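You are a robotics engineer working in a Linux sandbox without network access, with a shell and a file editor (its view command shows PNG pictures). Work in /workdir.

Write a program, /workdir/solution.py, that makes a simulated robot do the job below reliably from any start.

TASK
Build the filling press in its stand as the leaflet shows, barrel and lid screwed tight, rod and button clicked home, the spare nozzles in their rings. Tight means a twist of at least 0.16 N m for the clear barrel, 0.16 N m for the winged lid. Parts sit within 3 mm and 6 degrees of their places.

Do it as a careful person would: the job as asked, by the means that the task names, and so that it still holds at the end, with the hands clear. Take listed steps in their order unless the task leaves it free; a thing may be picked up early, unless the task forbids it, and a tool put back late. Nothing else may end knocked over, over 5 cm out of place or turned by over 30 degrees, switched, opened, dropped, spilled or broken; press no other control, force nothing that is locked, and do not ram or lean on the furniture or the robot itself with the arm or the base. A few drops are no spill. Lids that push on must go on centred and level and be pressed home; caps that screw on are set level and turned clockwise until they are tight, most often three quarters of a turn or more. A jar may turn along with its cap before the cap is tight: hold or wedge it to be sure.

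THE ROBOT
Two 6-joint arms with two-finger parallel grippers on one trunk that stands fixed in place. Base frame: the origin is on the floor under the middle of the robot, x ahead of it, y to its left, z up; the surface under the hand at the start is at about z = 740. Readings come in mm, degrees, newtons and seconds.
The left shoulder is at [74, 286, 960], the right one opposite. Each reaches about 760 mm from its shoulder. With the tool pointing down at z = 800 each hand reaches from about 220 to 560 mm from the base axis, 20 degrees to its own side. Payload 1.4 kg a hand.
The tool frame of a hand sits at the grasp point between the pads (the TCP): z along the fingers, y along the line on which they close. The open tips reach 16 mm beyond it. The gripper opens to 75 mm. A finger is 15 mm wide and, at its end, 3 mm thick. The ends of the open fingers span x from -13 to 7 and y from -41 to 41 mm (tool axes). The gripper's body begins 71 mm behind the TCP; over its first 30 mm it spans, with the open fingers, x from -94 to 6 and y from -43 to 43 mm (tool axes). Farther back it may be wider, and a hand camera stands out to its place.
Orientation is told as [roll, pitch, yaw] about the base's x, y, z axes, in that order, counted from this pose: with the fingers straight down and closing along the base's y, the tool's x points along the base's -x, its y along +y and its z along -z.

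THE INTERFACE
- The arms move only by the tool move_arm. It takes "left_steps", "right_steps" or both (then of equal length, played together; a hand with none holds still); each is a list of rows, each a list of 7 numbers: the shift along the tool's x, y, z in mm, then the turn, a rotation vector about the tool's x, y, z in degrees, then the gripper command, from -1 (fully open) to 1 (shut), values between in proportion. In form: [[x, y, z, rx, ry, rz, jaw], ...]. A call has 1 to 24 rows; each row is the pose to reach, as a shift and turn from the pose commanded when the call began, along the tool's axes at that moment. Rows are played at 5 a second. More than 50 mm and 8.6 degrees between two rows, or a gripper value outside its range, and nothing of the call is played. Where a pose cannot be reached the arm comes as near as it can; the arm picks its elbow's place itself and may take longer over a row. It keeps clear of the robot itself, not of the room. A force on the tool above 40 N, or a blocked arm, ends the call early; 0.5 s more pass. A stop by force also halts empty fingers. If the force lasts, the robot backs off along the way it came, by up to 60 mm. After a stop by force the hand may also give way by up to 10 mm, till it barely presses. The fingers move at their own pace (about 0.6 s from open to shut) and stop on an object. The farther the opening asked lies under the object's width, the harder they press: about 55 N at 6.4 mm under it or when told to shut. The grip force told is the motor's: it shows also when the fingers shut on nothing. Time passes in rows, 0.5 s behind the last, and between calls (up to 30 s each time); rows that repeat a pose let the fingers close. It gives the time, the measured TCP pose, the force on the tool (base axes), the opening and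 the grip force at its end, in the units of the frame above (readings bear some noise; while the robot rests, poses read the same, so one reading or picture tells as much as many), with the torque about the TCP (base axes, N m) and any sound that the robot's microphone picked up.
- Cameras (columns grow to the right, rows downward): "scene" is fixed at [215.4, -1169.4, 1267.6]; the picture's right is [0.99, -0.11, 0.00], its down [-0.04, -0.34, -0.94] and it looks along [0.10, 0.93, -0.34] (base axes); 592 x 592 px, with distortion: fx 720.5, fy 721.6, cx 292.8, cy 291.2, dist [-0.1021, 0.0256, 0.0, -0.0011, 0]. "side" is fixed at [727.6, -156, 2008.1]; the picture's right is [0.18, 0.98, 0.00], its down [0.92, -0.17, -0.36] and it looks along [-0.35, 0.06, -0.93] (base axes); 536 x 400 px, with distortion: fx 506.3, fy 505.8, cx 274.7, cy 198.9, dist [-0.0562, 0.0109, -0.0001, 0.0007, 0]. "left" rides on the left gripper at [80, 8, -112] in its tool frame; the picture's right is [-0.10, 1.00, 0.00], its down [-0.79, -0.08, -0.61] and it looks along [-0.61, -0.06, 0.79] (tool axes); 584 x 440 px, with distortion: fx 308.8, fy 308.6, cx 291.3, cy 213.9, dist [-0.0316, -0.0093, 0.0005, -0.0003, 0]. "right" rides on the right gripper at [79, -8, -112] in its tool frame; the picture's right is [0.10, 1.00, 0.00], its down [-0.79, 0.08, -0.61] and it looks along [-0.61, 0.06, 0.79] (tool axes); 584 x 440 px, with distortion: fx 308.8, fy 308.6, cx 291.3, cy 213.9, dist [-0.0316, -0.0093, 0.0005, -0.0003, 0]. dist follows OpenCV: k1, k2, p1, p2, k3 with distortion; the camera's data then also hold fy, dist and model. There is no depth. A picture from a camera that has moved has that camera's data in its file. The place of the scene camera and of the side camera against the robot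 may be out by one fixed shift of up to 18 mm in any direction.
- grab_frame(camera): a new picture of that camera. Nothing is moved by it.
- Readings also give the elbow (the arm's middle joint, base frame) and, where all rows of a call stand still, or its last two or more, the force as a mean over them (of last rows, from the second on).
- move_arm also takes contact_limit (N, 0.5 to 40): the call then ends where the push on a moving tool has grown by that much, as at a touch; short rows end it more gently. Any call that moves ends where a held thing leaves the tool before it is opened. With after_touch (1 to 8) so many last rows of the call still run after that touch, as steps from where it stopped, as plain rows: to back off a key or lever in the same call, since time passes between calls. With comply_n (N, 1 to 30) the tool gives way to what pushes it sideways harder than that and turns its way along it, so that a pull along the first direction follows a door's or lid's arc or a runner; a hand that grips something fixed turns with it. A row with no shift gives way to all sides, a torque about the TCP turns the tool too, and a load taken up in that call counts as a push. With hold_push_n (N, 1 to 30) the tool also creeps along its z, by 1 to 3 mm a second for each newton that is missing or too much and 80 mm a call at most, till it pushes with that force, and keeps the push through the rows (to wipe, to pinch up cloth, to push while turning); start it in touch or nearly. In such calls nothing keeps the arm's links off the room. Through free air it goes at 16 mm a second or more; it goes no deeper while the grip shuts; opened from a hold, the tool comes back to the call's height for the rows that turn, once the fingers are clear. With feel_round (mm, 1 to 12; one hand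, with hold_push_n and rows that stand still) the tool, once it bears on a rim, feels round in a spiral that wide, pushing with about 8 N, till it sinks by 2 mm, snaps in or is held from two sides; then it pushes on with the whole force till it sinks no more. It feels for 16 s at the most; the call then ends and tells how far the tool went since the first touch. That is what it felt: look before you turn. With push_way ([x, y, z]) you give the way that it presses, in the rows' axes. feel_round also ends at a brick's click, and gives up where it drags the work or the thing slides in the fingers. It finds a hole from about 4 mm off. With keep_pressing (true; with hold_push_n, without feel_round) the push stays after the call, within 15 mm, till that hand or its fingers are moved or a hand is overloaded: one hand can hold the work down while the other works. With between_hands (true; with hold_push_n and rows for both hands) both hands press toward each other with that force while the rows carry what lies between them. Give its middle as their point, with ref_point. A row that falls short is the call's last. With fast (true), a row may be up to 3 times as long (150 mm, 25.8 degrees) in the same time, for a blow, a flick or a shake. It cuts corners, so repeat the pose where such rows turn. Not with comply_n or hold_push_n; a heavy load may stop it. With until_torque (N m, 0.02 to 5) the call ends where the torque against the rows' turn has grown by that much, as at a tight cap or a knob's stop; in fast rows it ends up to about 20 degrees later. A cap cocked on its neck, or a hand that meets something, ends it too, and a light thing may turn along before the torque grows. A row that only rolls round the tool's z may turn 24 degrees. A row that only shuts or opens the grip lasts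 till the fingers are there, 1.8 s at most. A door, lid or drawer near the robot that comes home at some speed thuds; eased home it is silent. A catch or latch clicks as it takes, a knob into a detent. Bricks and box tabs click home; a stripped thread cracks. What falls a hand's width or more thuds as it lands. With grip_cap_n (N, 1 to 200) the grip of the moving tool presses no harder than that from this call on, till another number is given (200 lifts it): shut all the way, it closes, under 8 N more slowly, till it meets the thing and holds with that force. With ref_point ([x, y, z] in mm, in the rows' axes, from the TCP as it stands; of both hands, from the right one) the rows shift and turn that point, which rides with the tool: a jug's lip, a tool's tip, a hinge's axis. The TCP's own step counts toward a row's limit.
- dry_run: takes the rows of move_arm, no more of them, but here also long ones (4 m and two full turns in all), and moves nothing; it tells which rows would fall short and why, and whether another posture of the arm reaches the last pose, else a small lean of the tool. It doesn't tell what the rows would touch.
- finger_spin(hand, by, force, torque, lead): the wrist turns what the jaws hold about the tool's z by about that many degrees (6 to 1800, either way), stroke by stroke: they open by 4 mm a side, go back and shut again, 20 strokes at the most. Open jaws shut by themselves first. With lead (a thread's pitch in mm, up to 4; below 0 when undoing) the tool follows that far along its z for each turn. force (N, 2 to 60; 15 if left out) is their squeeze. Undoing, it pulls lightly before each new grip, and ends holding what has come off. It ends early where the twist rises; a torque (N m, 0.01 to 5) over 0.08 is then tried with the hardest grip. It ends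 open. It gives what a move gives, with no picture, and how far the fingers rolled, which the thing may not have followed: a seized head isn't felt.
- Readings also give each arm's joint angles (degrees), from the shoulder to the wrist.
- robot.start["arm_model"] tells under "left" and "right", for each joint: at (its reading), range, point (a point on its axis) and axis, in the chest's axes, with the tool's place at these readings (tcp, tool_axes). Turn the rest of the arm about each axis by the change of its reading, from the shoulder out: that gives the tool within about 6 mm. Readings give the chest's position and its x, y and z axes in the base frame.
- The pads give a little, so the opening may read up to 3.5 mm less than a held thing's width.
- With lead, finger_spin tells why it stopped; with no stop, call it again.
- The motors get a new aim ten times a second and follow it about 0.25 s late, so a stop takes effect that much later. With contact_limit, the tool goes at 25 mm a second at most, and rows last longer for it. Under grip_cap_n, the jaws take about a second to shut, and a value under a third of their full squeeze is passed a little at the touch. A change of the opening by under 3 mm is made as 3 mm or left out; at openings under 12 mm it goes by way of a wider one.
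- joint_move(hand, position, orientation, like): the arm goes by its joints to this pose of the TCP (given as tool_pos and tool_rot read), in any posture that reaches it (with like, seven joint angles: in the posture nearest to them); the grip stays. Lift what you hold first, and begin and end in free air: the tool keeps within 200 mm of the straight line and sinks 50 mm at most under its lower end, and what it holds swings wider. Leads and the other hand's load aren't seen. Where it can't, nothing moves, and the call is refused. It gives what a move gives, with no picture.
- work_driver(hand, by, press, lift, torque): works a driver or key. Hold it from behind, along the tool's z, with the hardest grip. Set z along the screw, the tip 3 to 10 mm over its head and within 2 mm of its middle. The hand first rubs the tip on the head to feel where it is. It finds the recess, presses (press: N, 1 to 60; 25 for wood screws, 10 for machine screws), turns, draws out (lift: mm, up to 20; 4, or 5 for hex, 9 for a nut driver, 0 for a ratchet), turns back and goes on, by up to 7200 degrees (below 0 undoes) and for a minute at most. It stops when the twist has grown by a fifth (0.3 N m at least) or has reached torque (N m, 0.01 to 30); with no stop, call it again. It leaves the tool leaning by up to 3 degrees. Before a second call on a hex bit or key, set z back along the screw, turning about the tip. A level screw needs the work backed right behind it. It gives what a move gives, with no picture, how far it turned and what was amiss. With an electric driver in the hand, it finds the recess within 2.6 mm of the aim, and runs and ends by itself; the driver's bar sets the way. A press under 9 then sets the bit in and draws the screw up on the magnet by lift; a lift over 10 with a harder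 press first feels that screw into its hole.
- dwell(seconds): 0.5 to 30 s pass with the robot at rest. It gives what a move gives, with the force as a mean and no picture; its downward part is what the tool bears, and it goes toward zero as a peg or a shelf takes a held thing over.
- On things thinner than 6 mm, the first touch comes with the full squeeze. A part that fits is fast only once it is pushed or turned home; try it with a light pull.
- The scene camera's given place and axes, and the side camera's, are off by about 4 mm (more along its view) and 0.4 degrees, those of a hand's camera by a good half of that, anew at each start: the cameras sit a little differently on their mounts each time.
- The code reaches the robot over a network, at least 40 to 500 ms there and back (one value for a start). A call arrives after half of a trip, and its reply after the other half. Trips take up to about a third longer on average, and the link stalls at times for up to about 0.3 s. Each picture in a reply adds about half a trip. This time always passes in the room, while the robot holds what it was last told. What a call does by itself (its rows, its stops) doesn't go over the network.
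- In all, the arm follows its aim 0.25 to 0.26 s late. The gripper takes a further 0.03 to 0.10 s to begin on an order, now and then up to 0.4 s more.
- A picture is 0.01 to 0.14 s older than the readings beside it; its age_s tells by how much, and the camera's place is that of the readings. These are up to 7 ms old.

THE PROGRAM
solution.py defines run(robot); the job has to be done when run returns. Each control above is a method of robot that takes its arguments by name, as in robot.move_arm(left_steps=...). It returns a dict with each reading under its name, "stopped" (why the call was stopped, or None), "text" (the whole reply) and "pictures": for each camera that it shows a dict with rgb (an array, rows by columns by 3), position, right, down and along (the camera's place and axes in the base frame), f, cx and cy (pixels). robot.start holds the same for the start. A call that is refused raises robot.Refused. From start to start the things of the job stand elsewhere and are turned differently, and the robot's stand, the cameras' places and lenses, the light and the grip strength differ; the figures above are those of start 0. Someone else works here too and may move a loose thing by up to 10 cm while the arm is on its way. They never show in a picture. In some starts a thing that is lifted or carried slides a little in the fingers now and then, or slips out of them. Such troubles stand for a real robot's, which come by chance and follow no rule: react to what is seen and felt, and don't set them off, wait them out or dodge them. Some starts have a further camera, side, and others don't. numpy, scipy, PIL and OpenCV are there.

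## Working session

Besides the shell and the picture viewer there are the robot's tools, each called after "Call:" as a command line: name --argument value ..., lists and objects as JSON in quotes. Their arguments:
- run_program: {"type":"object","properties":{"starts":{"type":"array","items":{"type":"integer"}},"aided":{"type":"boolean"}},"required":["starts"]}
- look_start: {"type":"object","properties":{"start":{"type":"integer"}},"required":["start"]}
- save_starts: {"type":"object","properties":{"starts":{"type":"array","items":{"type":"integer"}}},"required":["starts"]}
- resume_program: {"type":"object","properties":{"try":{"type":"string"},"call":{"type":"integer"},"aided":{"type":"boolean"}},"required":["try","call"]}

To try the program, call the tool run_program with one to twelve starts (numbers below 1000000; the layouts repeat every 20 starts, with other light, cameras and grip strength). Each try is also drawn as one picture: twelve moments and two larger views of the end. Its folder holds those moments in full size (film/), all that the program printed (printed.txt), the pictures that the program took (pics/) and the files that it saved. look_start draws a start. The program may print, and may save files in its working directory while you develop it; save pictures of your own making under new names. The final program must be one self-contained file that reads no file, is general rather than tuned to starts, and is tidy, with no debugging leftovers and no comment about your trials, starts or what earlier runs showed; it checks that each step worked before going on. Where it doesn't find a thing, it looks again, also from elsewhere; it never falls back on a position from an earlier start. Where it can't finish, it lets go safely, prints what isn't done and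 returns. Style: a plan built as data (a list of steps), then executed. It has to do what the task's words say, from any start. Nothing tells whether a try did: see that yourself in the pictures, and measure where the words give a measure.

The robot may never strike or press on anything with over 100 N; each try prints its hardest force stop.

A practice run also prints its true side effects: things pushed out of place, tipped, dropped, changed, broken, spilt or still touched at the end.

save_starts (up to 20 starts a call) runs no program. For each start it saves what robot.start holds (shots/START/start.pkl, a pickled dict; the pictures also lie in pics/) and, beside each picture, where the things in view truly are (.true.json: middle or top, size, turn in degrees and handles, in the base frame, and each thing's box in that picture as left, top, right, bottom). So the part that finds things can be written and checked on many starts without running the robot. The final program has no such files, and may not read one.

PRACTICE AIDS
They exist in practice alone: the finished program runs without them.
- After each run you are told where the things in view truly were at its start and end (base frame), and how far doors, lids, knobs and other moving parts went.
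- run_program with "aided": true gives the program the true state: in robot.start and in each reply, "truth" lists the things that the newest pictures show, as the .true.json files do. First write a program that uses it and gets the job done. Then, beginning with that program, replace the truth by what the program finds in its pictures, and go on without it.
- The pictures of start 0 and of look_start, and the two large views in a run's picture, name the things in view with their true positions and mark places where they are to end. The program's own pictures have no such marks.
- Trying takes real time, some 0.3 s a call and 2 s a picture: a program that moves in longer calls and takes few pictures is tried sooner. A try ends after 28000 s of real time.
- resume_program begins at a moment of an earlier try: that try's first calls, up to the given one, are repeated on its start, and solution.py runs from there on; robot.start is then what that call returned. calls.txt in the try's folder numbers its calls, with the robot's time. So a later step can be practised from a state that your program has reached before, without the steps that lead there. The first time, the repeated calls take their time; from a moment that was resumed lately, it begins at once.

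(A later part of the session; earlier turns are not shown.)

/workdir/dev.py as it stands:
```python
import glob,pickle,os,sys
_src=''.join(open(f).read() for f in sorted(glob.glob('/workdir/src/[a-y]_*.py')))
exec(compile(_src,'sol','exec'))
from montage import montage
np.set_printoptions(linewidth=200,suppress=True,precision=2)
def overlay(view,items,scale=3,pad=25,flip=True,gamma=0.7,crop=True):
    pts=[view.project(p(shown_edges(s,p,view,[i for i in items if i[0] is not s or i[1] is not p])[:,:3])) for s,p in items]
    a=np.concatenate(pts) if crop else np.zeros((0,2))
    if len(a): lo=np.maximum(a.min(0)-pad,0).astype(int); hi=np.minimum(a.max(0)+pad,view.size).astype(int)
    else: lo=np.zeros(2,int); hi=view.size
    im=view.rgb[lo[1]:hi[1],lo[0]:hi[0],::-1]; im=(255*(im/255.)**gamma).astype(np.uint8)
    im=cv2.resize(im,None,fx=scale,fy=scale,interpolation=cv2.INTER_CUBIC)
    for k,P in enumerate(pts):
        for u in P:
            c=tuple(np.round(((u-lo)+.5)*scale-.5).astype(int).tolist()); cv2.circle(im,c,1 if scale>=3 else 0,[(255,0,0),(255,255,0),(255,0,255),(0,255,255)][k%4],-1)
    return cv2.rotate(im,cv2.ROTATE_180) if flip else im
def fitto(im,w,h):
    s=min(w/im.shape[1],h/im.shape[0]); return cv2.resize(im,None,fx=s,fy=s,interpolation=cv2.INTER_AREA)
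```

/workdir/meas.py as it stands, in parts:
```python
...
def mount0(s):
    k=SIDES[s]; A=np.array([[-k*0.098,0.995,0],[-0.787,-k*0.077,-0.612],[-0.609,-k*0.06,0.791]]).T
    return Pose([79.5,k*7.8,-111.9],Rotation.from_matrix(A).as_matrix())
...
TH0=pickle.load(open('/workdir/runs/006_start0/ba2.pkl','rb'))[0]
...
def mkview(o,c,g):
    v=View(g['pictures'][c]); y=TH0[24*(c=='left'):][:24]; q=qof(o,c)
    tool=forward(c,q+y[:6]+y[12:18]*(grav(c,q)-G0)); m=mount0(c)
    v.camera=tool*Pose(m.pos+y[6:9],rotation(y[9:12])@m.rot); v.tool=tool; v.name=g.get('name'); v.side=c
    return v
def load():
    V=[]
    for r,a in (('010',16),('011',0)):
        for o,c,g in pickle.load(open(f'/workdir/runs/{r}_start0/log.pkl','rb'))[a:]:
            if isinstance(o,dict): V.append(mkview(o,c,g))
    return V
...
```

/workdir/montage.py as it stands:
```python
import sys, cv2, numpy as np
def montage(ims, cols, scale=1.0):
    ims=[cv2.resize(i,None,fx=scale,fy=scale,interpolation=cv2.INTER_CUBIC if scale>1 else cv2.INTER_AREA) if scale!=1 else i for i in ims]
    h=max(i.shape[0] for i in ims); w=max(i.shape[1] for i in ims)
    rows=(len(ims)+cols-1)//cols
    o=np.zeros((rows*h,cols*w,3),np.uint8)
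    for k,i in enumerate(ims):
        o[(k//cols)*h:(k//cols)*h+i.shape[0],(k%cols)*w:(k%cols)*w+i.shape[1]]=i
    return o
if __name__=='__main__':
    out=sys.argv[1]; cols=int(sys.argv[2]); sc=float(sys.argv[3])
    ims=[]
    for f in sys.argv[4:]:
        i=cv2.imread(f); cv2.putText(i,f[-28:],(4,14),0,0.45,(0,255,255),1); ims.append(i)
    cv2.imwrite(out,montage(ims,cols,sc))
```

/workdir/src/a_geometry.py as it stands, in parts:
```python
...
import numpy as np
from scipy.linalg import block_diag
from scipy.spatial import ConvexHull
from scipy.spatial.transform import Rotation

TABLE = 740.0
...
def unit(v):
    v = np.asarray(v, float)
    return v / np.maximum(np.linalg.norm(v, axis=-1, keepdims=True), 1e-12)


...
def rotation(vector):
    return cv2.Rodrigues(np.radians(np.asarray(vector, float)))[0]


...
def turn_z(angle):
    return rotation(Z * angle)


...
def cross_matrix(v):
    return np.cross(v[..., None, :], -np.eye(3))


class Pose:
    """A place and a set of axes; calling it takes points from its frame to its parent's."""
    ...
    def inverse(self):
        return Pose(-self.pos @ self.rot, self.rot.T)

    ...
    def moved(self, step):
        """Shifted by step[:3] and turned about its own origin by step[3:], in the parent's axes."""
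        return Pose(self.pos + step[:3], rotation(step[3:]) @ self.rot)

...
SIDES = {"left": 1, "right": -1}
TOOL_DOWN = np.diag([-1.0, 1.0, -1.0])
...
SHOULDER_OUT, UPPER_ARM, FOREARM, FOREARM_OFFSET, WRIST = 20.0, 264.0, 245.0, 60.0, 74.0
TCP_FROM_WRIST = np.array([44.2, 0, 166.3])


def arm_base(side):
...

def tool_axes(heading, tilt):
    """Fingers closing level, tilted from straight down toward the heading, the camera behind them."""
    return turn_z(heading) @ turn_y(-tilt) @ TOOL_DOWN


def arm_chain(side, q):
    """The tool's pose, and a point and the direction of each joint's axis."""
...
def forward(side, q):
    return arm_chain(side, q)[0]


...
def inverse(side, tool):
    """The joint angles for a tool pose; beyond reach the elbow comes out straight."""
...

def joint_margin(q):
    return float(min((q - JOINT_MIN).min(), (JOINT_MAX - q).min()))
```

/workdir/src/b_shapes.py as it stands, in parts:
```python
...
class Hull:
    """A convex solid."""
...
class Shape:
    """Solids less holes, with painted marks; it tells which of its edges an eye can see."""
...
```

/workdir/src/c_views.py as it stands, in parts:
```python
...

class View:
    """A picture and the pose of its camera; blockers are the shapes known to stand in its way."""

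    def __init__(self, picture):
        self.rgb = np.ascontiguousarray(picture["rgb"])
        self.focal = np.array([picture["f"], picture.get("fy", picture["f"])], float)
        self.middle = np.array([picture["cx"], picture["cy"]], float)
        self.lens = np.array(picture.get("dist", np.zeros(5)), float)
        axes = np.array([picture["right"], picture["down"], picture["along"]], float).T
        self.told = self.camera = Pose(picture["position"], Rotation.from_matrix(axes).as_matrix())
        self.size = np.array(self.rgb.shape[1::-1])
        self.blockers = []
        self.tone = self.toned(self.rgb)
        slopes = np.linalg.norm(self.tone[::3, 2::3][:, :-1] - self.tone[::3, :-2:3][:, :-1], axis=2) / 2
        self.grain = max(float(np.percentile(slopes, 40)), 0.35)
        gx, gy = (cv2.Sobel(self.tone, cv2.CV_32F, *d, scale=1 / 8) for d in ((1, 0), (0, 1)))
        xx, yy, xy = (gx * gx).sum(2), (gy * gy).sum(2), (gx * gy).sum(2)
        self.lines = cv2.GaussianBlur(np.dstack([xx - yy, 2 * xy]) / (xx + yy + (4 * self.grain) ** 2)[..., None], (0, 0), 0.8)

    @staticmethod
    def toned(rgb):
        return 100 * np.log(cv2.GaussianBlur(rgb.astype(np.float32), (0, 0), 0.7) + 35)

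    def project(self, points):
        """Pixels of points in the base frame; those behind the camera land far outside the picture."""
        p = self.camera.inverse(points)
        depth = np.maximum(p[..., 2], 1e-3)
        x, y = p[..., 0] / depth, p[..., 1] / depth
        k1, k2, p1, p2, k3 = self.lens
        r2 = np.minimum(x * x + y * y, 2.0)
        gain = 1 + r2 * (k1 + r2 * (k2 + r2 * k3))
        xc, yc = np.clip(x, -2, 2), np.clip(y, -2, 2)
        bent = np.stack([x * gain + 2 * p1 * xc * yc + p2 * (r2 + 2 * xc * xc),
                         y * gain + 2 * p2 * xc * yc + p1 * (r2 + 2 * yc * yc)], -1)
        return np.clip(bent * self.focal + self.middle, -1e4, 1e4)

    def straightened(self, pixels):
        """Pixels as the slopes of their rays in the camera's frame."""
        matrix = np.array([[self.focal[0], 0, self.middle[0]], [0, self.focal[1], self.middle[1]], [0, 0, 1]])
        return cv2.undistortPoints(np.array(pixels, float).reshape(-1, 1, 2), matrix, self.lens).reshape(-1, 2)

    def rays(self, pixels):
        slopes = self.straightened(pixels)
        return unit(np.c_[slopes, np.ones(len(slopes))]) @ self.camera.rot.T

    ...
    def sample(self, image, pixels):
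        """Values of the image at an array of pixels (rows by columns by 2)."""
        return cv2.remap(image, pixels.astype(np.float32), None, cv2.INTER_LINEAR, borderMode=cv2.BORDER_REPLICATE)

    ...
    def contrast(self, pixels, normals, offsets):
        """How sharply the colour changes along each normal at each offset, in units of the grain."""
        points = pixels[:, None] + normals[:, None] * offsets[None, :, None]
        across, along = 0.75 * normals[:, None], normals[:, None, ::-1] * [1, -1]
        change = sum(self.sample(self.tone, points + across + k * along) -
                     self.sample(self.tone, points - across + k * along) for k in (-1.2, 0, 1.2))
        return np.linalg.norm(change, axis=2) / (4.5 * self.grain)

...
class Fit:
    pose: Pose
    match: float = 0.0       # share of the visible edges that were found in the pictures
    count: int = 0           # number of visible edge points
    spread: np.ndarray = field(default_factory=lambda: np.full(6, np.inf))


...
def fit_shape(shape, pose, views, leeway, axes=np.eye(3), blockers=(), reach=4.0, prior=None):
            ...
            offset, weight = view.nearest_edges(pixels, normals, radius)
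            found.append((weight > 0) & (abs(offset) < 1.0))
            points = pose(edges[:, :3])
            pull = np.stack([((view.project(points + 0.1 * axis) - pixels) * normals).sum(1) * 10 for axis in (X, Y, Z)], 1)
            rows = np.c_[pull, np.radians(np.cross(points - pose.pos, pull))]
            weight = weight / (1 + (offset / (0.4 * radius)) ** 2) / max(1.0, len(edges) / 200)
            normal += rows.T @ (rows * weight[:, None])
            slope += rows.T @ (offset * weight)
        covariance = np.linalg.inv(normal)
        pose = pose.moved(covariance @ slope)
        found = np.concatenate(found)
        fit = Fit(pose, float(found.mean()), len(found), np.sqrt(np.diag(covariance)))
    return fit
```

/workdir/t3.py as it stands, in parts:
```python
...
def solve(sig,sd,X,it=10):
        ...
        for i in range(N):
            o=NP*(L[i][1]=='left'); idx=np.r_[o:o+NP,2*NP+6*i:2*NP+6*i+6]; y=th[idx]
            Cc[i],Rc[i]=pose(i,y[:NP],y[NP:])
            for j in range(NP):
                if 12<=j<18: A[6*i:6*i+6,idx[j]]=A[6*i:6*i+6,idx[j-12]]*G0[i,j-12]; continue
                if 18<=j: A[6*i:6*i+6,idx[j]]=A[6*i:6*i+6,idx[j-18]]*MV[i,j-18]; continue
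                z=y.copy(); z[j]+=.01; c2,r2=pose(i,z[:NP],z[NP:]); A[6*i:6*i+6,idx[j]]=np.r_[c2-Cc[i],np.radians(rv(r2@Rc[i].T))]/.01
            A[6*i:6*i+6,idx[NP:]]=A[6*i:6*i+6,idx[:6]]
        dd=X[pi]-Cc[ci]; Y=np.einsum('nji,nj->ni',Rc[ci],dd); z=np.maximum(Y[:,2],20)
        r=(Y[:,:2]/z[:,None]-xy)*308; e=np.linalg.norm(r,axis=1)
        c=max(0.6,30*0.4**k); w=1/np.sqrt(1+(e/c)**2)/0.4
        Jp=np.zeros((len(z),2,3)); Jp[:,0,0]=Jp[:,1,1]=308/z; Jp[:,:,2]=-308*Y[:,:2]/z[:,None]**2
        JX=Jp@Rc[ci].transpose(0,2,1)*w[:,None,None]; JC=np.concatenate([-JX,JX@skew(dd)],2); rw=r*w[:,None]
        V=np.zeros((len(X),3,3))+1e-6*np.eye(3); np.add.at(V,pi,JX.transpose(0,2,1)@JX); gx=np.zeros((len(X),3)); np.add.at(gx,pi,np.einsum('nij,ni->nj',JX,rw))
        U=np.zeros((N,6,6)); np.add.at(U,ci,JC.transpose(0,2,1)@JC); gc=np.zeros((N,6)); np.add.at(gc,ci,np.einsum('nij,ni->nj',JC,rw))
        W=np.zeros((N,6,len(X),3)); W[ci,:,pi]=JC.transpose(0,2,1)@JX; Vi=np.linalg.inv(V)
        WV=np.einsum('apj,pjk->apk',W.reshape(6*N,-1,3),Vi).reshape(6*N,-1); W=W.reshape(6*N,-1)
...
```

```bash
cd /workdir; cat > t5.py <<'E'
from meas import *
L=pickle.load(open('runs/010_start0/log.pkl','rb'))
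ims=[]
for i in (0,2,4,5):
    o,c,g=L[i]; im=g['pictures'][c]['rgb'][:,:,::-1]; print(o['right_grip_width'] if isinstance(o,dict) else o)
    im=(255*(im/255.)**0.5).astype(np.uint8)[160:400,40:560]
    im=cv2.resize(im,None,fx=1.8,fy=1.8,interpolation=cv2.INTER_CUBIC)
    for u in range(50,560,50): cv2.putText(im,str(u),(int((u-40+.5)*1.8),12),0,.4,(0,0,255)); cv2.line(im,(int((u-40+.5)*1.8),0),(int((u-40+.5)*1.8),20),(0,0,255))
    for u in range(175,400,25): cv2.putText(im,str(u),(12,int((u-160+.5)*1.8)),0,.4,(0,0,255)); cv2.line(im,(0,int((u-160+.5)*1.8)),(12,int((u-160+.5)*1.8)),(0,0,255))
    ims.append(im)
cv2.imwrite('v/a.png',montage(ims,2))
E
python3 t5.py
```

```text
75.0
45.0
15.0
0.0
```

View /workdir/v/a.png

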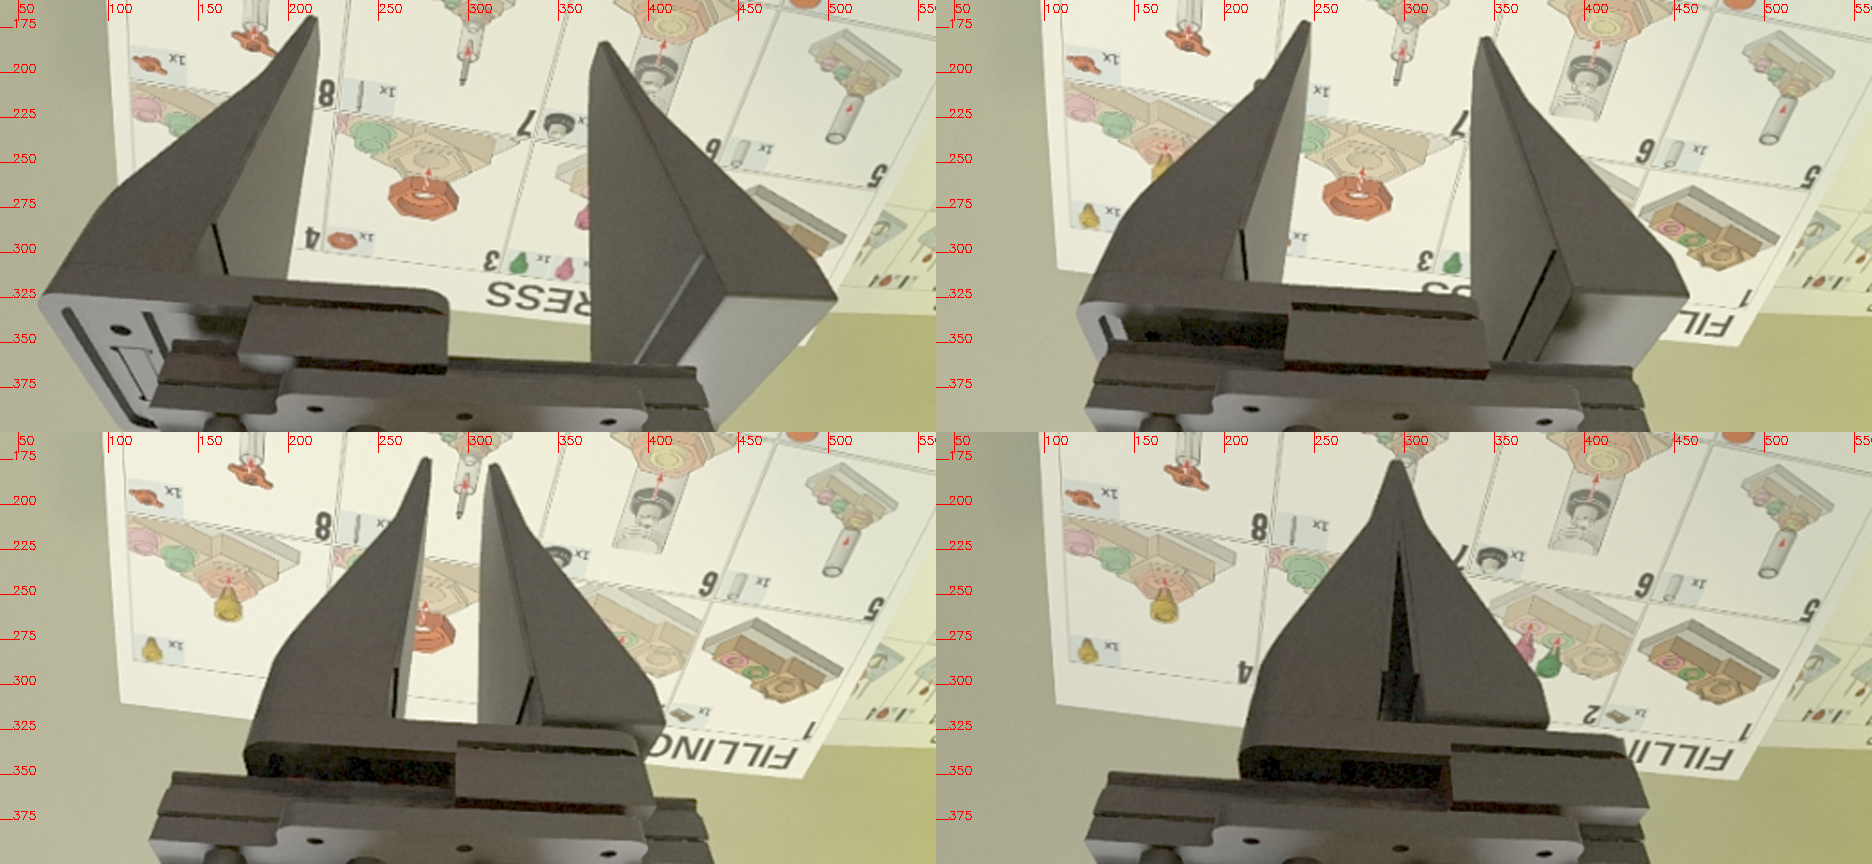

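```bash
cd /workdir; cat > t5.py <<'E'
from meas import *
L=pickle.load(open('runs/010_start0/log.pkl','rb'))
v=View(L[0][2]['pictures']['right']); y=TH0[:24]; m=mount0('right'); v.camera=Pose(m.pos+y[6:9],rotation(y[9:12])@m.rot)
W=[75,45,15,0]
def tri(name,sgn,obs):
    C=[];D=[]
    for k,(a,b) in obs.items():
        a-=936*(k%2); b-=432*(k//2)
        D.append(v.rays([[(a+.5)/1.8-.5+40,(b+.5)/1.8-.5+160]])[0]); C.append(v.camera.pos-Y*sgn*W[k]/2)
    C=np.array(C);D=np.array(D);A=np.eye(3)-D[:,:,None]*D[:,None]
    p=np.linalg.solve(A.sum(0),np.einsum('nij,nj->i',A,C)); print(name,p,np.linalg.norm(np.einsum('nij,nj->ni',A,p-C),axis=1))
tri('R tip',1,{0:(603,42),1:(1485,37),2:(493,465),3:(1399,461)})
tri('L tip',-1,{0:(313,16),1:(1306,21),2:(427,458),3:(1394,461)})
tri('R base outer',1,{0:(837,298),1:(1689,296),2:(665,728),3:(1549,724)})
tri('R base inner',1,{0:(727,293),1:(1573,293),2:(545,724)})
tri('R slot',1,{0:(702,256),1:(1555,251),2:(531,677)})
tri('L slot',-1,{0:(213,223),1:(1241,230),2:(396,668)})
tri('R far knee',1,{0:(589,75),1:(1473,70),2:(482,498)})
tri('L base outer',-1,{0:(42,295),1:(1079,303),2:(244,745),3:(1239,750)})
tri('L knee outer',-1,{0:(100,208),1:(1120,219),2:(274,661),3:(1266,668)})
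tri('R knee outer',1,{0:(818,270),1:(1672,262),2:(653,685),3:(1540,680)})
tri('L knee2',-1,{0:(272,75),1:(1270,82),2:(397,519),3:(1369,523)})
# inner-face far edge onto plane y=+-w/2
def onplane(a,b,yy):
    d=v.rays([[(a+.5)/1.8-.5+40,(b+.5)/1.8-.5+160]])[0]; return v.camera.pos+d*(yy-v.camera.pos[1])/d[1]
for a,b in ((600,43),(596,52),(589,75),(590,200),(591,355),(612,70),(650,150),(700,252)): print(onplane(a,b,37.5))
for a,b in ((317,18),(319,50),(305,160),(288,275),(300,50),(260,130),(213,223)): print(onplane(a,b,-37.5))
E
python3 t5.py
```

```text
R tip [ 6.63  1.19 13.36] [0.16 0.17 0.3  0.3 ]
L tip [ 6.84 -0.68 13.32] [0.18 0.15 0.32 0.32]
R base outer [  7.98  23.65 -63.2 ] [0.47 0.23 0.61 0.42]
R base inner [  6.47   5.39 -62.37] [0.64 0.08 0.61]
R slot [  6.19   4.23 -54.18] [0.11 0.14 0.12]
L slot [  6.14  -3.5  -53.88] [0.06 0.04 0.03]
R far knee [-4.14 -0.02 13.14] [0.12 0.22 0.1 ]
L base outer [  5.46 -23.68 -68.7 ] [0.35 0.27 0.56 0.56]
L knee outer [  6.67 -22.52 -54.12] [1.16 0.55 0.93 1.15]
R knee outer [  8.33  23.51 -56.42] [0.94 0.29 0.65 0.84]
L knee2 [ 2.14 -6.41 -7.69] [0.52 0.27 0.53 0.59]
[ 6.71 37.5  12.54]
[ 3.25 37.5  13.45]
[-4.44 37.5  13.45]
[-24.78  37.5  -14.43]
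[-46.64  37.5  -45.02]
[ 7.37 37.5  -0.85]
[  9.74  37.5  -31.88]
[ 12.24  37.5  -58.19]
[  5.11 -37.5   15.53]
[ -5.1  -37.5   15.74]
[-23.84 -37.5   -8.17]
[-38.84 -37.5  -32.84]
[  7.79 -37.5   -3.99]
[ 11.42 -37.5  -36.28]
[ 14.38 -37.5  -60.22]
```

```bash
cd /workdir; python3 - <<'E'
import json,glob,numpy as np,pickle
np.set_printoptions(linewidth=200,suppress=True,precision=1)
for s in range(20):
    st=pickle.load(open(f'shots/{s}/start.pkl','rb'))
    T={}
    for f in glob.glob(f'shots/{s}/pics/*.true.json'):
        for t in json.load(open(f))['things']: T[t['name']]=t
    g=lambda n: '%4d,%4d'%tuple(T[n]['centre'][:2]) if n in T else '   ?,   ?'
    y=lambda n: '%4d'%T[n]['yaw'] if n in T else '   ?'
    print('%2d'%s,'st',g('press stand'),y('press stand'),'|ri',g('nozzle ring'),'|G',g('green nozzle'),'|P',g('pink nozzle'),'|Y',g('yellow nozzle'),'|ba',g('clear barrel'),y('clear barrel'),'|pi',g('piston'),'|ro',g('plunger rod'),'|li',g('winged lid'),'|bu',g('thumb button'),'|lf',g('leaflet'),y('leaflet'))
print([k for k in st]); print(st['left_tool_pos'],st['left_tool_rot'],st['left_joint angles']); print({k:v for k,v in st['pictures']['left'].items() if k!='rgb'})
E
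```

```text
 0 st  446, -48   84 |ri  353,-226 |G  426, 105 |P  250, 192 |Y  358, 189 |ba  517,-280 -174 |pi  510,-185 |ro  227, -50 |li  230,-279 |bu  329,  -7 |lf  689,  11  -76
 1 st  489,  44   75 |ri  265, -79 |G  368,  17 |P  379, 206 |Y  351, -82 |ba  504,-146 -110 |pi  378, 103 |ro  242,  30 |li  364,-193 |bu  524, 228 |lf    ?,   ?    ?
 2 st  477,-115  -90 |ri  382,-239 |G  347, 175 |P  347,  40 |Y  215,  86 |ba  357,-118  148 |pi  437,  70 |ro  279, -31 |li  233,-320 |bu  577, -86 |lf    ?,   ?    ?
 3 st  516,  73 -107 |ri  451,-144 |G  298, -84 |P  272, -19 |Y  347,  10 |ba  618,-199 -172 |pi  479,-266 |ro  337,  81 |li  312,-178 |bu  455, 234 |lf    ?,   ?    ?
 4 st  667,  38  -95 |ri  768, -90 |G  401, -45 |P  521, 156 |Y  387, 374 |ba  552,-180  178 |pi  583, 167 |ro  406,  92 |li  545,  68 |bu  429,-120 |lf    ?,   ?    ?
 5 st  577, -15  -90 |ri  472,  74 |G  313, 134 |P  608, 182 |Y  517, 266 |ba  363,   4  -10 |pi  502,-185 |ro  393,  89 |li  385,-105 |bu  673, -97 |lf    ?,   ?    ?
 6 st  531,  63  -77 |ri  416,  78 |G  390, 371 |P  412, -10 |Y  444, 228 |ba  573,-102  -17 |pi  642, 162 |ro  383, 146 |li  393,-119 |bu  453, 405 |lf    ?,   ?    ?
 7 st  540, -41   82 |ri  530, 126 |G  421, 137 |P  500, 228 |Y  251, -53 |ba  306,-106 -174 |pi  431,-222 |ro  315, -29 |li  511,-209 |bu  425, -17 |lf    ?,   ?    ?
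 8 st  367,-160  -75 |ri  639,  85 |G  421, 236 |P  368, 298 |Y  448, 177 |ba  607, -92 -165 |pi  363,  77 |ro  430,   4 |li  560,-185 |bu  552, 292 |lf    ?,   ?    ?
 9 st  495,  94  -84 |ri  427, 377 |G  218, 189 |P  204,  29 |Y  439, 251 |ba  532, -97    5 |pi  226, 126 |ro  300, 151 |li  371,-129 |bu  373,  21 |lf    ?,   ?    ?
10 st  531,  39  -86 |ri  587, 298 |G  427,  72 |P  351,  48 |Y  423, 222 |ba  512,-134   81 |pi  642,-173 |ro  354, 144 |li  379,-122 |bu  624,  83 |lf    ?,   ?    ?
11 st  608,  73  -93 |ri  537,-185 |G  437, 312 |P  446, 233 |Y  379,-144 |ba  505, -65 -170 |pi  649, -73 |ro  362, 138 |li  444,  55 |bu  354,  34 |lf    ?,   ?    ?
12 st  474, 155   99 |ri  404,  -3 |G  476,  25 |P  477, 315 |Y  204, 314 |ba  422,-139  109 |pi  290,   2 |ro  272,  90 |li  309,-156 |bu  285, 338 |lf    ?,   ?    ?
13 st  565,  24  105 |ri  367, -98 |G  332,   6 |P  283, -96 |Y  276, 132 |ba  544,-146  -93 |pi  275,-198 |ro  335,  64 |li  574,-262 |bu  444, -72 |lf    ?,   ?    ?
14 st  529,  -6   89 |ri  531, 152 |G  482, 244 |P  312,   2 |Y  483, 302 |ba  254,-114 -162 |pi  423,  25 |ro  317, 120 |li  566,-193 |bu  440,-103 |lf    ?,   ?    ?
15 st  575, -33  -94 |ri  496, 125 |G  432, -94 |P  485, -50 |Y  486, 232 |ba  609,-234  -49 |pi  357,-110 |ro  322, -29 |li  389,-245 |bu  439,   7 |lf    ?,   ?    ?
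16 st  473,-180  -80 |ri  512,  10 |G  363, 320 |P  288, -17 |Y  411, 208 |ba  337,-127 -121 |pi  254, -98 |ro  293,  59 |li  201,-200 |bu  437,  92 |lf  698, -56  -83
17 st  515, -19  -90 |ri  332, -71 |G  334, 148 |P  227, -52 |Y  332,  58 |ba  495,-267   59 |pi  366,-301 |ro  272,  -1 |li  283,-169 |bu  357,   3 |lf  693, -42  -86
18 st  550, -68  -93 |ri  558, 182 |G  389, 220 |P  270,  -7 |Y  507, 100 |ba  436,-178  130 |pi  428, -77 |ro  321,  99 |li  389,  22 |bu  444, 330 |lf    ?,   ?    ?
19 st  457, -29  -95 |ri  314, -94 |G  381, 244 |P  402,  99 |Y  430, 172 |ba  415,-218  143 |pi  366,  32 |ro  272,  49 |li  273,-243 |bu  326, 255 |lf  690, -45  -74
['stopped', 'text', 'time_s', 'left_tool_pos', 'left_tool_rot', 'left_ft_force', 'left_torque', 'left_grip_width', 'left_grip_force', 'left_joint angles', 'left_elbow', 'right_tool_pos', 'right_tool_rot', 'right_ft_force', 'right_torque', 'right_grip_width', 'right_grip_force', 'right_joint angles', 'right_elbow', 'chest position', 'chest axes', 'pictures', 'arm_model']
[321.6, 92.5, 969.5] [0.1, -0.3, -0.2] [34.3, 21.4, 0.0, 81.4, 77.0, 90.2, 34.2]
{'position': array([ 242.2,  100.5, 1082.2]), 'right': array([0.1, 1. , 0. ]), 'down': array([ 0.8, -0.1,  0.6]), 'along': array([ 0.6, -0.1, -0.8]), 'f': 308.8, 'cx': 291.3, 'cy': 213.9, 'fy': 308.6, 'dist': array([-0., -0.,  0., -0.,  0.]), 'model': 'radial', 'age_s': 0.019}
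```

```bash
cd /workdir; python3 - <<'E'
s=open('src/c_views.py').read()
a=s.index('class View:'); b=s.index('    def project')
s=s[:a]+'''class View:
    """A hand camera's picture with the readings beside it; blockers are the shapes known to stand in its way."""

    def __init__(self, picture, side, q, camera, blockers):
        self.side, self.q, self.camera, self.blockers = side, q, camera, blockers
        self.rgb = np.ascontiguousarray(picture["rgb"])
        self.size = np.array(self.rgb.shape[1::-1])
        self.focal = np.array([picture["f"], picture.get("fy", picture["f"])], float)
        self.middle = np.array([picture["cx"], picture["cy"]], float)
        self.lens = np.array(picture.get("dist", np.zeros(5)), float)
        self.tone = cv2.GaussianBlur(self.rgb.astype(np.float32), (0, 0), 0.7)
        gx, gy = (cv2.Sobel(self.tone, cv2.CV_32F, *d, scale=1 / 8) for d in ((1, 0), (0, 1)))
        xx, yy, xy = (gx * gx).sum(2), (gy * gy).sum(2), (gx * gy).sum(2)
        light = cv2.GaussianBlur(self.tone.mean(2), (0, 0), 4) + 60
        self.grain = light * max(float(np.percentile(np.sqrt(xx + yy) / light, 35)), 0.003)
        self.lines = cv2.GaussianBlur(np.dstack([xx - yy, 2 * xy]) / (xx + yy + (4 * self.grain) ** 2)[..., None], (0, 0), 0.8)

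'''+s[b:]
s=s.replace("return np.linalg.norm(change, axis=2) / (4.5 * self.grain)","return np.linalg.norm(change, axis=2) / (4.5 * self.sample(self.grain, pixels[:, None]))")
s=s.replace('''    spread: np.ndarray = field(default_factory=lambda: np.full(6, np.inf))
''','''    information: np.ndarray = None  # inverse covariance of the pose, from the pictures alone
''')
s=s.replace('''        covariance = np.linalg.inv(normal)
        pose = pose.moved(covariance @ slope)
''','''        pose = pose.moved(np.linalg.solve(normal, slope))
''').replace("fit = Fit(pose, float(found.mean()), len(found), np.sqrt(np.diag(covariance)))","fit = Fit(pose, float(found.mean()), len(found), normal - stiffness)")
open('src/c_views.py','w').write(s)
s=open('src/a_geometry.py').read()
s=s.replace('''def joint_margin(q):''','''def weight_torques(side, q):
    """What the arm's own weight loads each joint with."""
    tool, points, axes = arm_chain(side, q)
    centres = np.r_[(points[1:4] + points[2:5]) / 2, [points[4] + tool.axis * 50]]
    carried = np.arange(6)[:, None] <= [1, 2, 3, 5]
    arms = ((centres - points[:, None]) * (LINK_MASSES * carried)[..., None]).sum(1)
    return (np.cross(arms, -9.81e-3 * Z) * axes).sum(1)


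def joint_margin(q):''').replace('''TCP_FROM_WRIST = np.array([44.2, 0, 166.3])
''','''TCP_FROM_WRIST = np.array([44.2, 0, 166.3])
LINK_MASSES = np.array([1.2, 1.0, 0.45, 0.9])
''').replace('''def tool_axes(heading''','''def read_pose(reply, side):
    turn = Rotation.from_euler("xyz", reply[f"{side}_tool_rot"], degrees=True).as_matrix()
    return Pose(reply[f"{side}_tool_pos"], turn @ TOOL_DOWN)


def tool_axes(heading''')
open('src/a_geometry.py','w').write(s)
E
cat > src/d_parts.py <<'E'
# ---------------------------------------------------------------- the gripper

def finger_shape(sign):
    """One finger, a little oversize, with its pad at y = 0."""
    sections = [(15.5, -5.5, 0, 3.5), (-8, -22, 0, 7.5), (-55, -55, 2.5, 25), (-72, -60, 2.5, 25)]
    corners = [[(x, sign * y, z) for x in (far, 8) for y in (inner, outer)] for z, far, inner, outer in sections]
    return Shape([Hull(a + b) for a, b in zip(corners, corners[1:])])


FINGERS = {sign: finger_shape(sign) for sign in (-1, 1)}
PALM = Shape([box((-94, 9), (-48, 48), (-100, -58))])


def gripper_shapes(tool, width):
    return [(PALM, tool)] + [(FINGERS[sign], tool * Pose(Y * sign * width / 2)) for sign in FINGERS]


E
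cat > src/e_calibration.py <<'E'
# ---------------------------------------------------------------- where the arms truly are

def features(view):
    """Rays (as slopes) and descriptors of the distinct points that the gripper does not cover."""
    free = np.full(view.rgb.shape[:2], 255, np.uint8)
    for shape, pose in view.blockers:
        for solid in shape.solids:
            cv2.fillConvexPoly(free, cv2.convexHull(view.project(pose(solid.hull.points)).astype(np.int32)), 0)
    free[int(view.size[1] * 0.7):] = 0
    sift = cv2.SIFT_create(1200, contrastThreshold=0.02, enable_precise_upscale=True)
    points, codes = sift.detectAndCompute(cv2.cvtColor(view.rgb, cv2.COLOR_RGB2GRAY), cv2.erode(free, np.ones((13, 13))))
    if len(points) < 10:
        return np.zeros((0, 2)), np.zeros((0, 128))
    return view.straightened([p.pt for p in points]), np.sqrt(codes / codes.sum(1, keepdims=True))


def matching_features(first, second, first_features, second_features):
    """Pairs of feature numbers that show the same point in both views."""
    (slopes1, codes1), (slopes2, codes2) = first_features, second_features
    if min(len(codes1), len(codes2)) == 0:
        return []
    apart = np.sqrt(np.maximum(2 - 2 * codes1 @ codes2.T, 0))
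    nearest = apart.argmin(1)
    clear = apart.min(1) < 0.75 * np.partition(apart, 1, axis=1)[:, 1]
    a = np.nonzero(clear & (apart.argmin(0)[nearest] == np.arange(len(nearest))))[0]
    b = nearest[a]
    rays1, rays2 = (unit(np.c_[s, np.ones(len(s))]) @ v.camera.rot.T for s, v in ((slopes1[a], first), (slopes2[b], second)))
    plausible = abs((unit(np.cross(rays1, first.camera.pos - second.camera.pos)) * rays2).sum(1)) < 0.25
    a, b = a[plausible], b[plausible]
    if len(a) < 12:
        return []
    agree = cv2.findEssentialMat(slopes1[a], slopes2[b], np.eye(3), cv2.USAC_MAGSAC, 0.999, 1 / first.focal[0])[1]
    if agree is None or agree.sum() < 12:
        return []
    return list(zip(a[agree.ravel() > 0], b[agree.ravel() > 0]))


def feature_tracks(views):
    """Points seen in three views or more: for each sighting the view's number, the point's and the ray's slopes."""
    found = [features(view) for view in views]
    owner = np.concatenate([np.full(len(f[0]), i) for i, f in enumerate(found)])
    starts = np.searchsorted(owner, np.arange(len(views)))
    links = np.array([(starts[i] + a, starts[j] + b) for i, j in itertools.combinations(range(len(views)), 2)
                      for a, b in matching_features(views[i], views[j], found[i], found[j])], int).reshape(-1, 2)
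    track = connected_components(coo_matrix((np.ones(len(links)), links.T), (len(owner),) * 2), directed=False)[1]
    sizes = np.bincount(track)
    different = np.bincount(np.unique(np.c_[track, owner], axis=0)[:, 0])
    kept = ((sizes >= 3) & (sizes == different))[track]
    return owner[kept], np.unique(track[kept], return_inverse=True)[1], np.concatenate([f[0] for f in found])[kept]


def summed(values, index, count):
    total = np.zeros((count, *values.shape[1:]))
    np.add.at(total, index, values)
    return total


@dataclass
class Landmark:
    """A thing at rest on the table, and how it was seen: view, pose in the camera's frame, information."""
    pose: Pose
    sightings: list = field(default_factory=list)


class Calibration:
    """For each arm: six joint offsets, the sag of four joints per N m, the camera's shift and turn on its mount."""
    USUAL = np.r_[np.zeros(6), 0.04, 0.1, 0.5, 1.3, np.zeros(6)]
    LEEWAY = np.r_[1, 1, 1, 3, 3, 3, 0.1, 0.2, 0.5, 0.8, 2.5, 2.5, 2.5, 0.25, 0.25, 0.25]
    JITTER = 0.08
    ON_TABLE = np.array([50, 50, 0.4, 0.2, 0.2, 20])

    def __init__(self, start):
        self.mounts, self.landmarks = {}, []
        for side in SIDES:
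            picture = start["pictures"][side]
            axes = Rotation.from_matrix(np.array([picture["right"], picture["down"], picture["along"]]).T).as_matrix()
            self.mounts[side] = read_pose(start, side).inverse * Pose(picture["position"], axes)
        self.values = self.prior = np.tile(self.USUAL, 2)
        self.information = np.diag(np.tile(self.LEEWAY, 2) ** -2)

    def span(self, side):
        first = list(SIDES).index(side) * len(self.USUAL)
        return slice(first, first + len(self.USUAL))

    def sag(self, side):
        return np.r_[0, self.values[self.span(side)][6:10], 0]

    def joint_error(self, side, q):
        return self.values[self.span(side)][:6] + self.sag(side) * weight_torques(side, q)

    def tool(self, side, q):
        return forward(side, q + self.joint_error(side, q))

    def mount(self, side):
        return self.mounts[side].moved(self.values[self.span(side)][10:])

    def reading_for(self, side, tool):
        """The joint readings at which the tool truly has this pose."""
        q = true = inverse(side, tool)
        for _ in range(3):
            q = true - self.joint_error(side, q)
        return q

    def camera(self, side, q, jitter=0.0):
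        """The camera's pose and how it changes with the joints and with the calibration's values."""
        tool, points, axes = arm_chain(side, q + self.joint_error(side, q) + jitter)
        camera = tool * self.mount(side)
        by_joint = np.r_[np.radians(np.cross(axes, camera.pos - points)).T, axes.T]
        by_value = np.zeros((6, len(self.values)))
        by_value[:, self.span(side)] = np.c_[by_joint, (by_joint * weight_torques(side, q))[:, 1:5], block_diag(tool.rot, tool.rot)]
        return camera, by_joint, by_value

    def adjust_to_pictures(self, views):
        """Bundle adjustment on points that several views share. Gives the number of sightings that agree."""
        seen_in, point, slopes = feature_tracks(views)
        if len(point) == 0:
            return 0
        count, points_count, size, focal = len(views), point.max() + 1, len(self.values), views[0].focal[0]
        jitter, points = np.zeros((count, 6)), None
        stiffness = block_diag(self.information, np.eye(6 * count) / self.JITTER ** 2)
        for tolerance in np.r_[np.geomspace(40, 0.6, 11), 0.6, 0.6]:
            cameras, by_joint, by_value = zip(*[self.camera(v.side, v.q, j) for v, j in zip(views, jitter)])
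            eyes, axes = np.array([c.pos for c in cameras])[seen_in], np.array([c.rot for c in cameras])[seen_in]
            if points is None or tolerance > 5:
                rays = unit(np.einsum("nij,nj->ni", axes, np.c_[slopes, np.ones(len(slopes))]))
                across = np.eye(3) - rays[:, :, None] * rays[:, None] * 0.9999
                pulls = np.einsum("nij,nj->ni", across, eyes + 500 * rays)
                points = np.linalg.solve(summed(across, point, points_count), summed(pulls, point, points_count)[..., None])[..., 0]
            sight = points[point] - eyes
            local = np.einsum("nji,nj->ni", axes, sight)
            depth = np.maximum(local[:, 2:], 80)
            miss = (local[:, :2] / depth - slopes) * focal
            error = np.linalg.norm(miss, axis=1)
            weight = (local[:, 2] > 80) / (0.4 * np.sqrt(1 + (error / tolerance) ** 2))
            lens = np.concatenate([np.broadcast_to(np.eye(2), (len(depth), 2, 2)), -(local[:, :2] / depth)[..., None]], 2)
            by_point = lens @ axes.transpose(0, 2, 1) * (focal * weight / depth[:, 0])[:, None, None]
            by_camera = np.concatenate([-by_point, np.radians(by_point @ cross_matrix(sight))], 2)
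            miss = (miss * weight[:, None])[..., None]
            point_rows, camera_rows = by_point.transpose(0, 2, 1), by_camera.transpose(0, 2, 1)
            point_inverse = np.linalg.inv(summed(point_rows @ by_point, point, points_count) + 1e-5 * np.eye(3))
            point_slope = summed(point_rows @ miss, point, points_count)
            coupling = np.zeros((count, 6, points_count, 3))
            coupling[seen_in, :, point] = camera_rows @ by_point
            coupling = coupling.reshape(6 * count, points_count, 3)
            reduced = (coupling.transpose(1, 0, 2) @ point_inverse).transpose(1, 0, 2).reshape(6 * count, -1)
            coupling = coupling.reshape(6 * count, -1)
            normal = block_diag(*summed(camera_rows @ by_camera, seen_in, count)) - reduced @ coupling.T
            slope = summed(camera_rows @ miss, seen_in, count).ravel() - reduced @ point_slope.ravel()
            chain = np.c_[np.concatenate(by_value), block_diag(*by_joint)]
            normal = chain.T @ normal @ chain + stiffness
            step = -np.linalg.solve(normal, chain.T @ slope + stiffness @ np.r_[self.values - self.prior, jitter.ravel()])
            self.values, jitter = self.values + step[:size], jitter + step[size:].reshape(-1, 6)
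            points = points - (point_inverse @ (point_slope + (coupling.T @ (chain @ step)).reshape(-1, 3, 1)))[..., 0]
        self.prior, self.information = self.values, np.linalg.inv(np.linalg.inv(normal)[:size, :size])
        for view, own in zip(views, jitter):
            view.camera = self.camera(view.side, view.q, own)[0]
        return int((error < 1).sum())


E
python3 - <<'E'
s=open('/workdir/src/a_geometry.py').read()
s=s.replace("from scipy.linalg import block_diag\n","from scipy.linalg import block_diag\nfrom scipy.sparse import coo_matrix\nfrom scipy.sparse.csgraph import connected_components\n")
open('/workdir/src/a_geometry.py','w').write(s)
E
cat > x_survey.py <<'E'
import pickle
SURVEY=[(330,330,960,0,0,0),(450,330,960,0,15,0),(480,250,950,0,40,25),(420,300,940,-50,45,0),(270,330,960,-85,0,0),(270,130,970,-100,10,0),(330,120,960,0,0,0),(450,100,950,-10,22,-30),(480,60,960,-20,42,0),(400,80,1000,25,50,0),(280,130,960,45,10,0),(380,230,1080,-10,65,-35)]
def run(robot):
    log=[]
    def jump(side,q):
        p=forward(side,q)
        o=robot.joint_move(hand=side,position=p.pos.tolist(),orientation=Rotation.from_matrix(p.rot@TOOL_DOWN).as_euler('xyz',degrees=True).tolist(),like=np.insert(q,2,0).tolist())
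        if o['stopped']: print(side,o['stopped'])
        return o
    home={s:inverse(s,Pose([300,380*k,1000],tool_axes(0,0))) for s,k in SIDES.items()}
    for s in SIDES: jump(s,home[s])
    for s,k in SIDES.items():
        for x,y,z,h,t,r in SURVEY:
            q=inverse(s,Pose([x,y*k,z],tool_axes(h*k,t)@turn_z(r*k)))
            try: o1=jump(s,q)
            except robot.Refused as e: print(s,x,y,e); continue
            o=robot.dwell(seconds=1.0); g=robot.grab_frame(camera=s)
            log.append((s,q,o1,o,g))
        jump(s,home[s])
    pickle.dump((robot.start,log),open('log.pkl','wb'))
E
cat src/a_geometry.py x_survey.py > solution.py
python3 - <<'E'
import sys; sys.path.insert(0,'/workdir')
from dev import *
exec(open('/workdir/x_survey.py').read())
for x,y,z,h,t,r in SURVEY:
    q=inverse('left',Pose([x,y,z],tool_axes(h,t)@turn_z(r))); print(q,joint_margin(q))
print(inverse('left',Pose([300,380,1000],tool_axes(0,0))))
E
```

```text
[-5.45  9.63 98.67 71.7  90.   -5.45] 16.30323060762558
[-4.4  22.13 81.85 61.06 88.86 -4.25] 26.94088997153125
[ 11.3    8.45 109.27  22.83  97.23 -16.3 ] 65.16990258144426
[-12.25   3.76 115.52  35.75  51.26 -53.35] 49.25863145455348
[  3.75 -12.54 120.26  72.28  90.   -81.25] 15.716447216357395
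[ 41.64  -0.29 106.06  68.94  81.5  -57.97] 19.05853713929922
[29.81 19.93 85.62 74.45 90.   29.81] 13.553003047359525
[25.29 24.06 82.79 51.86 95.67 44.22] 36.14047978686594
[31.62 19.62 93.26 25.7  97.74  8.69] 62.29822411158629
[ 46.29  13.95  91.25  53.88 136.52  62.22] 34.12144116719181
[ 34.72   1.39 106.58  70.23  99.84  79.57] 17.771193461710737
[  6.43 -33.26 129.35  18.95  86.76  33.49] 45.65021783031568
[-15.72   5.13  94.69  80.18  90.   -15.72]
```

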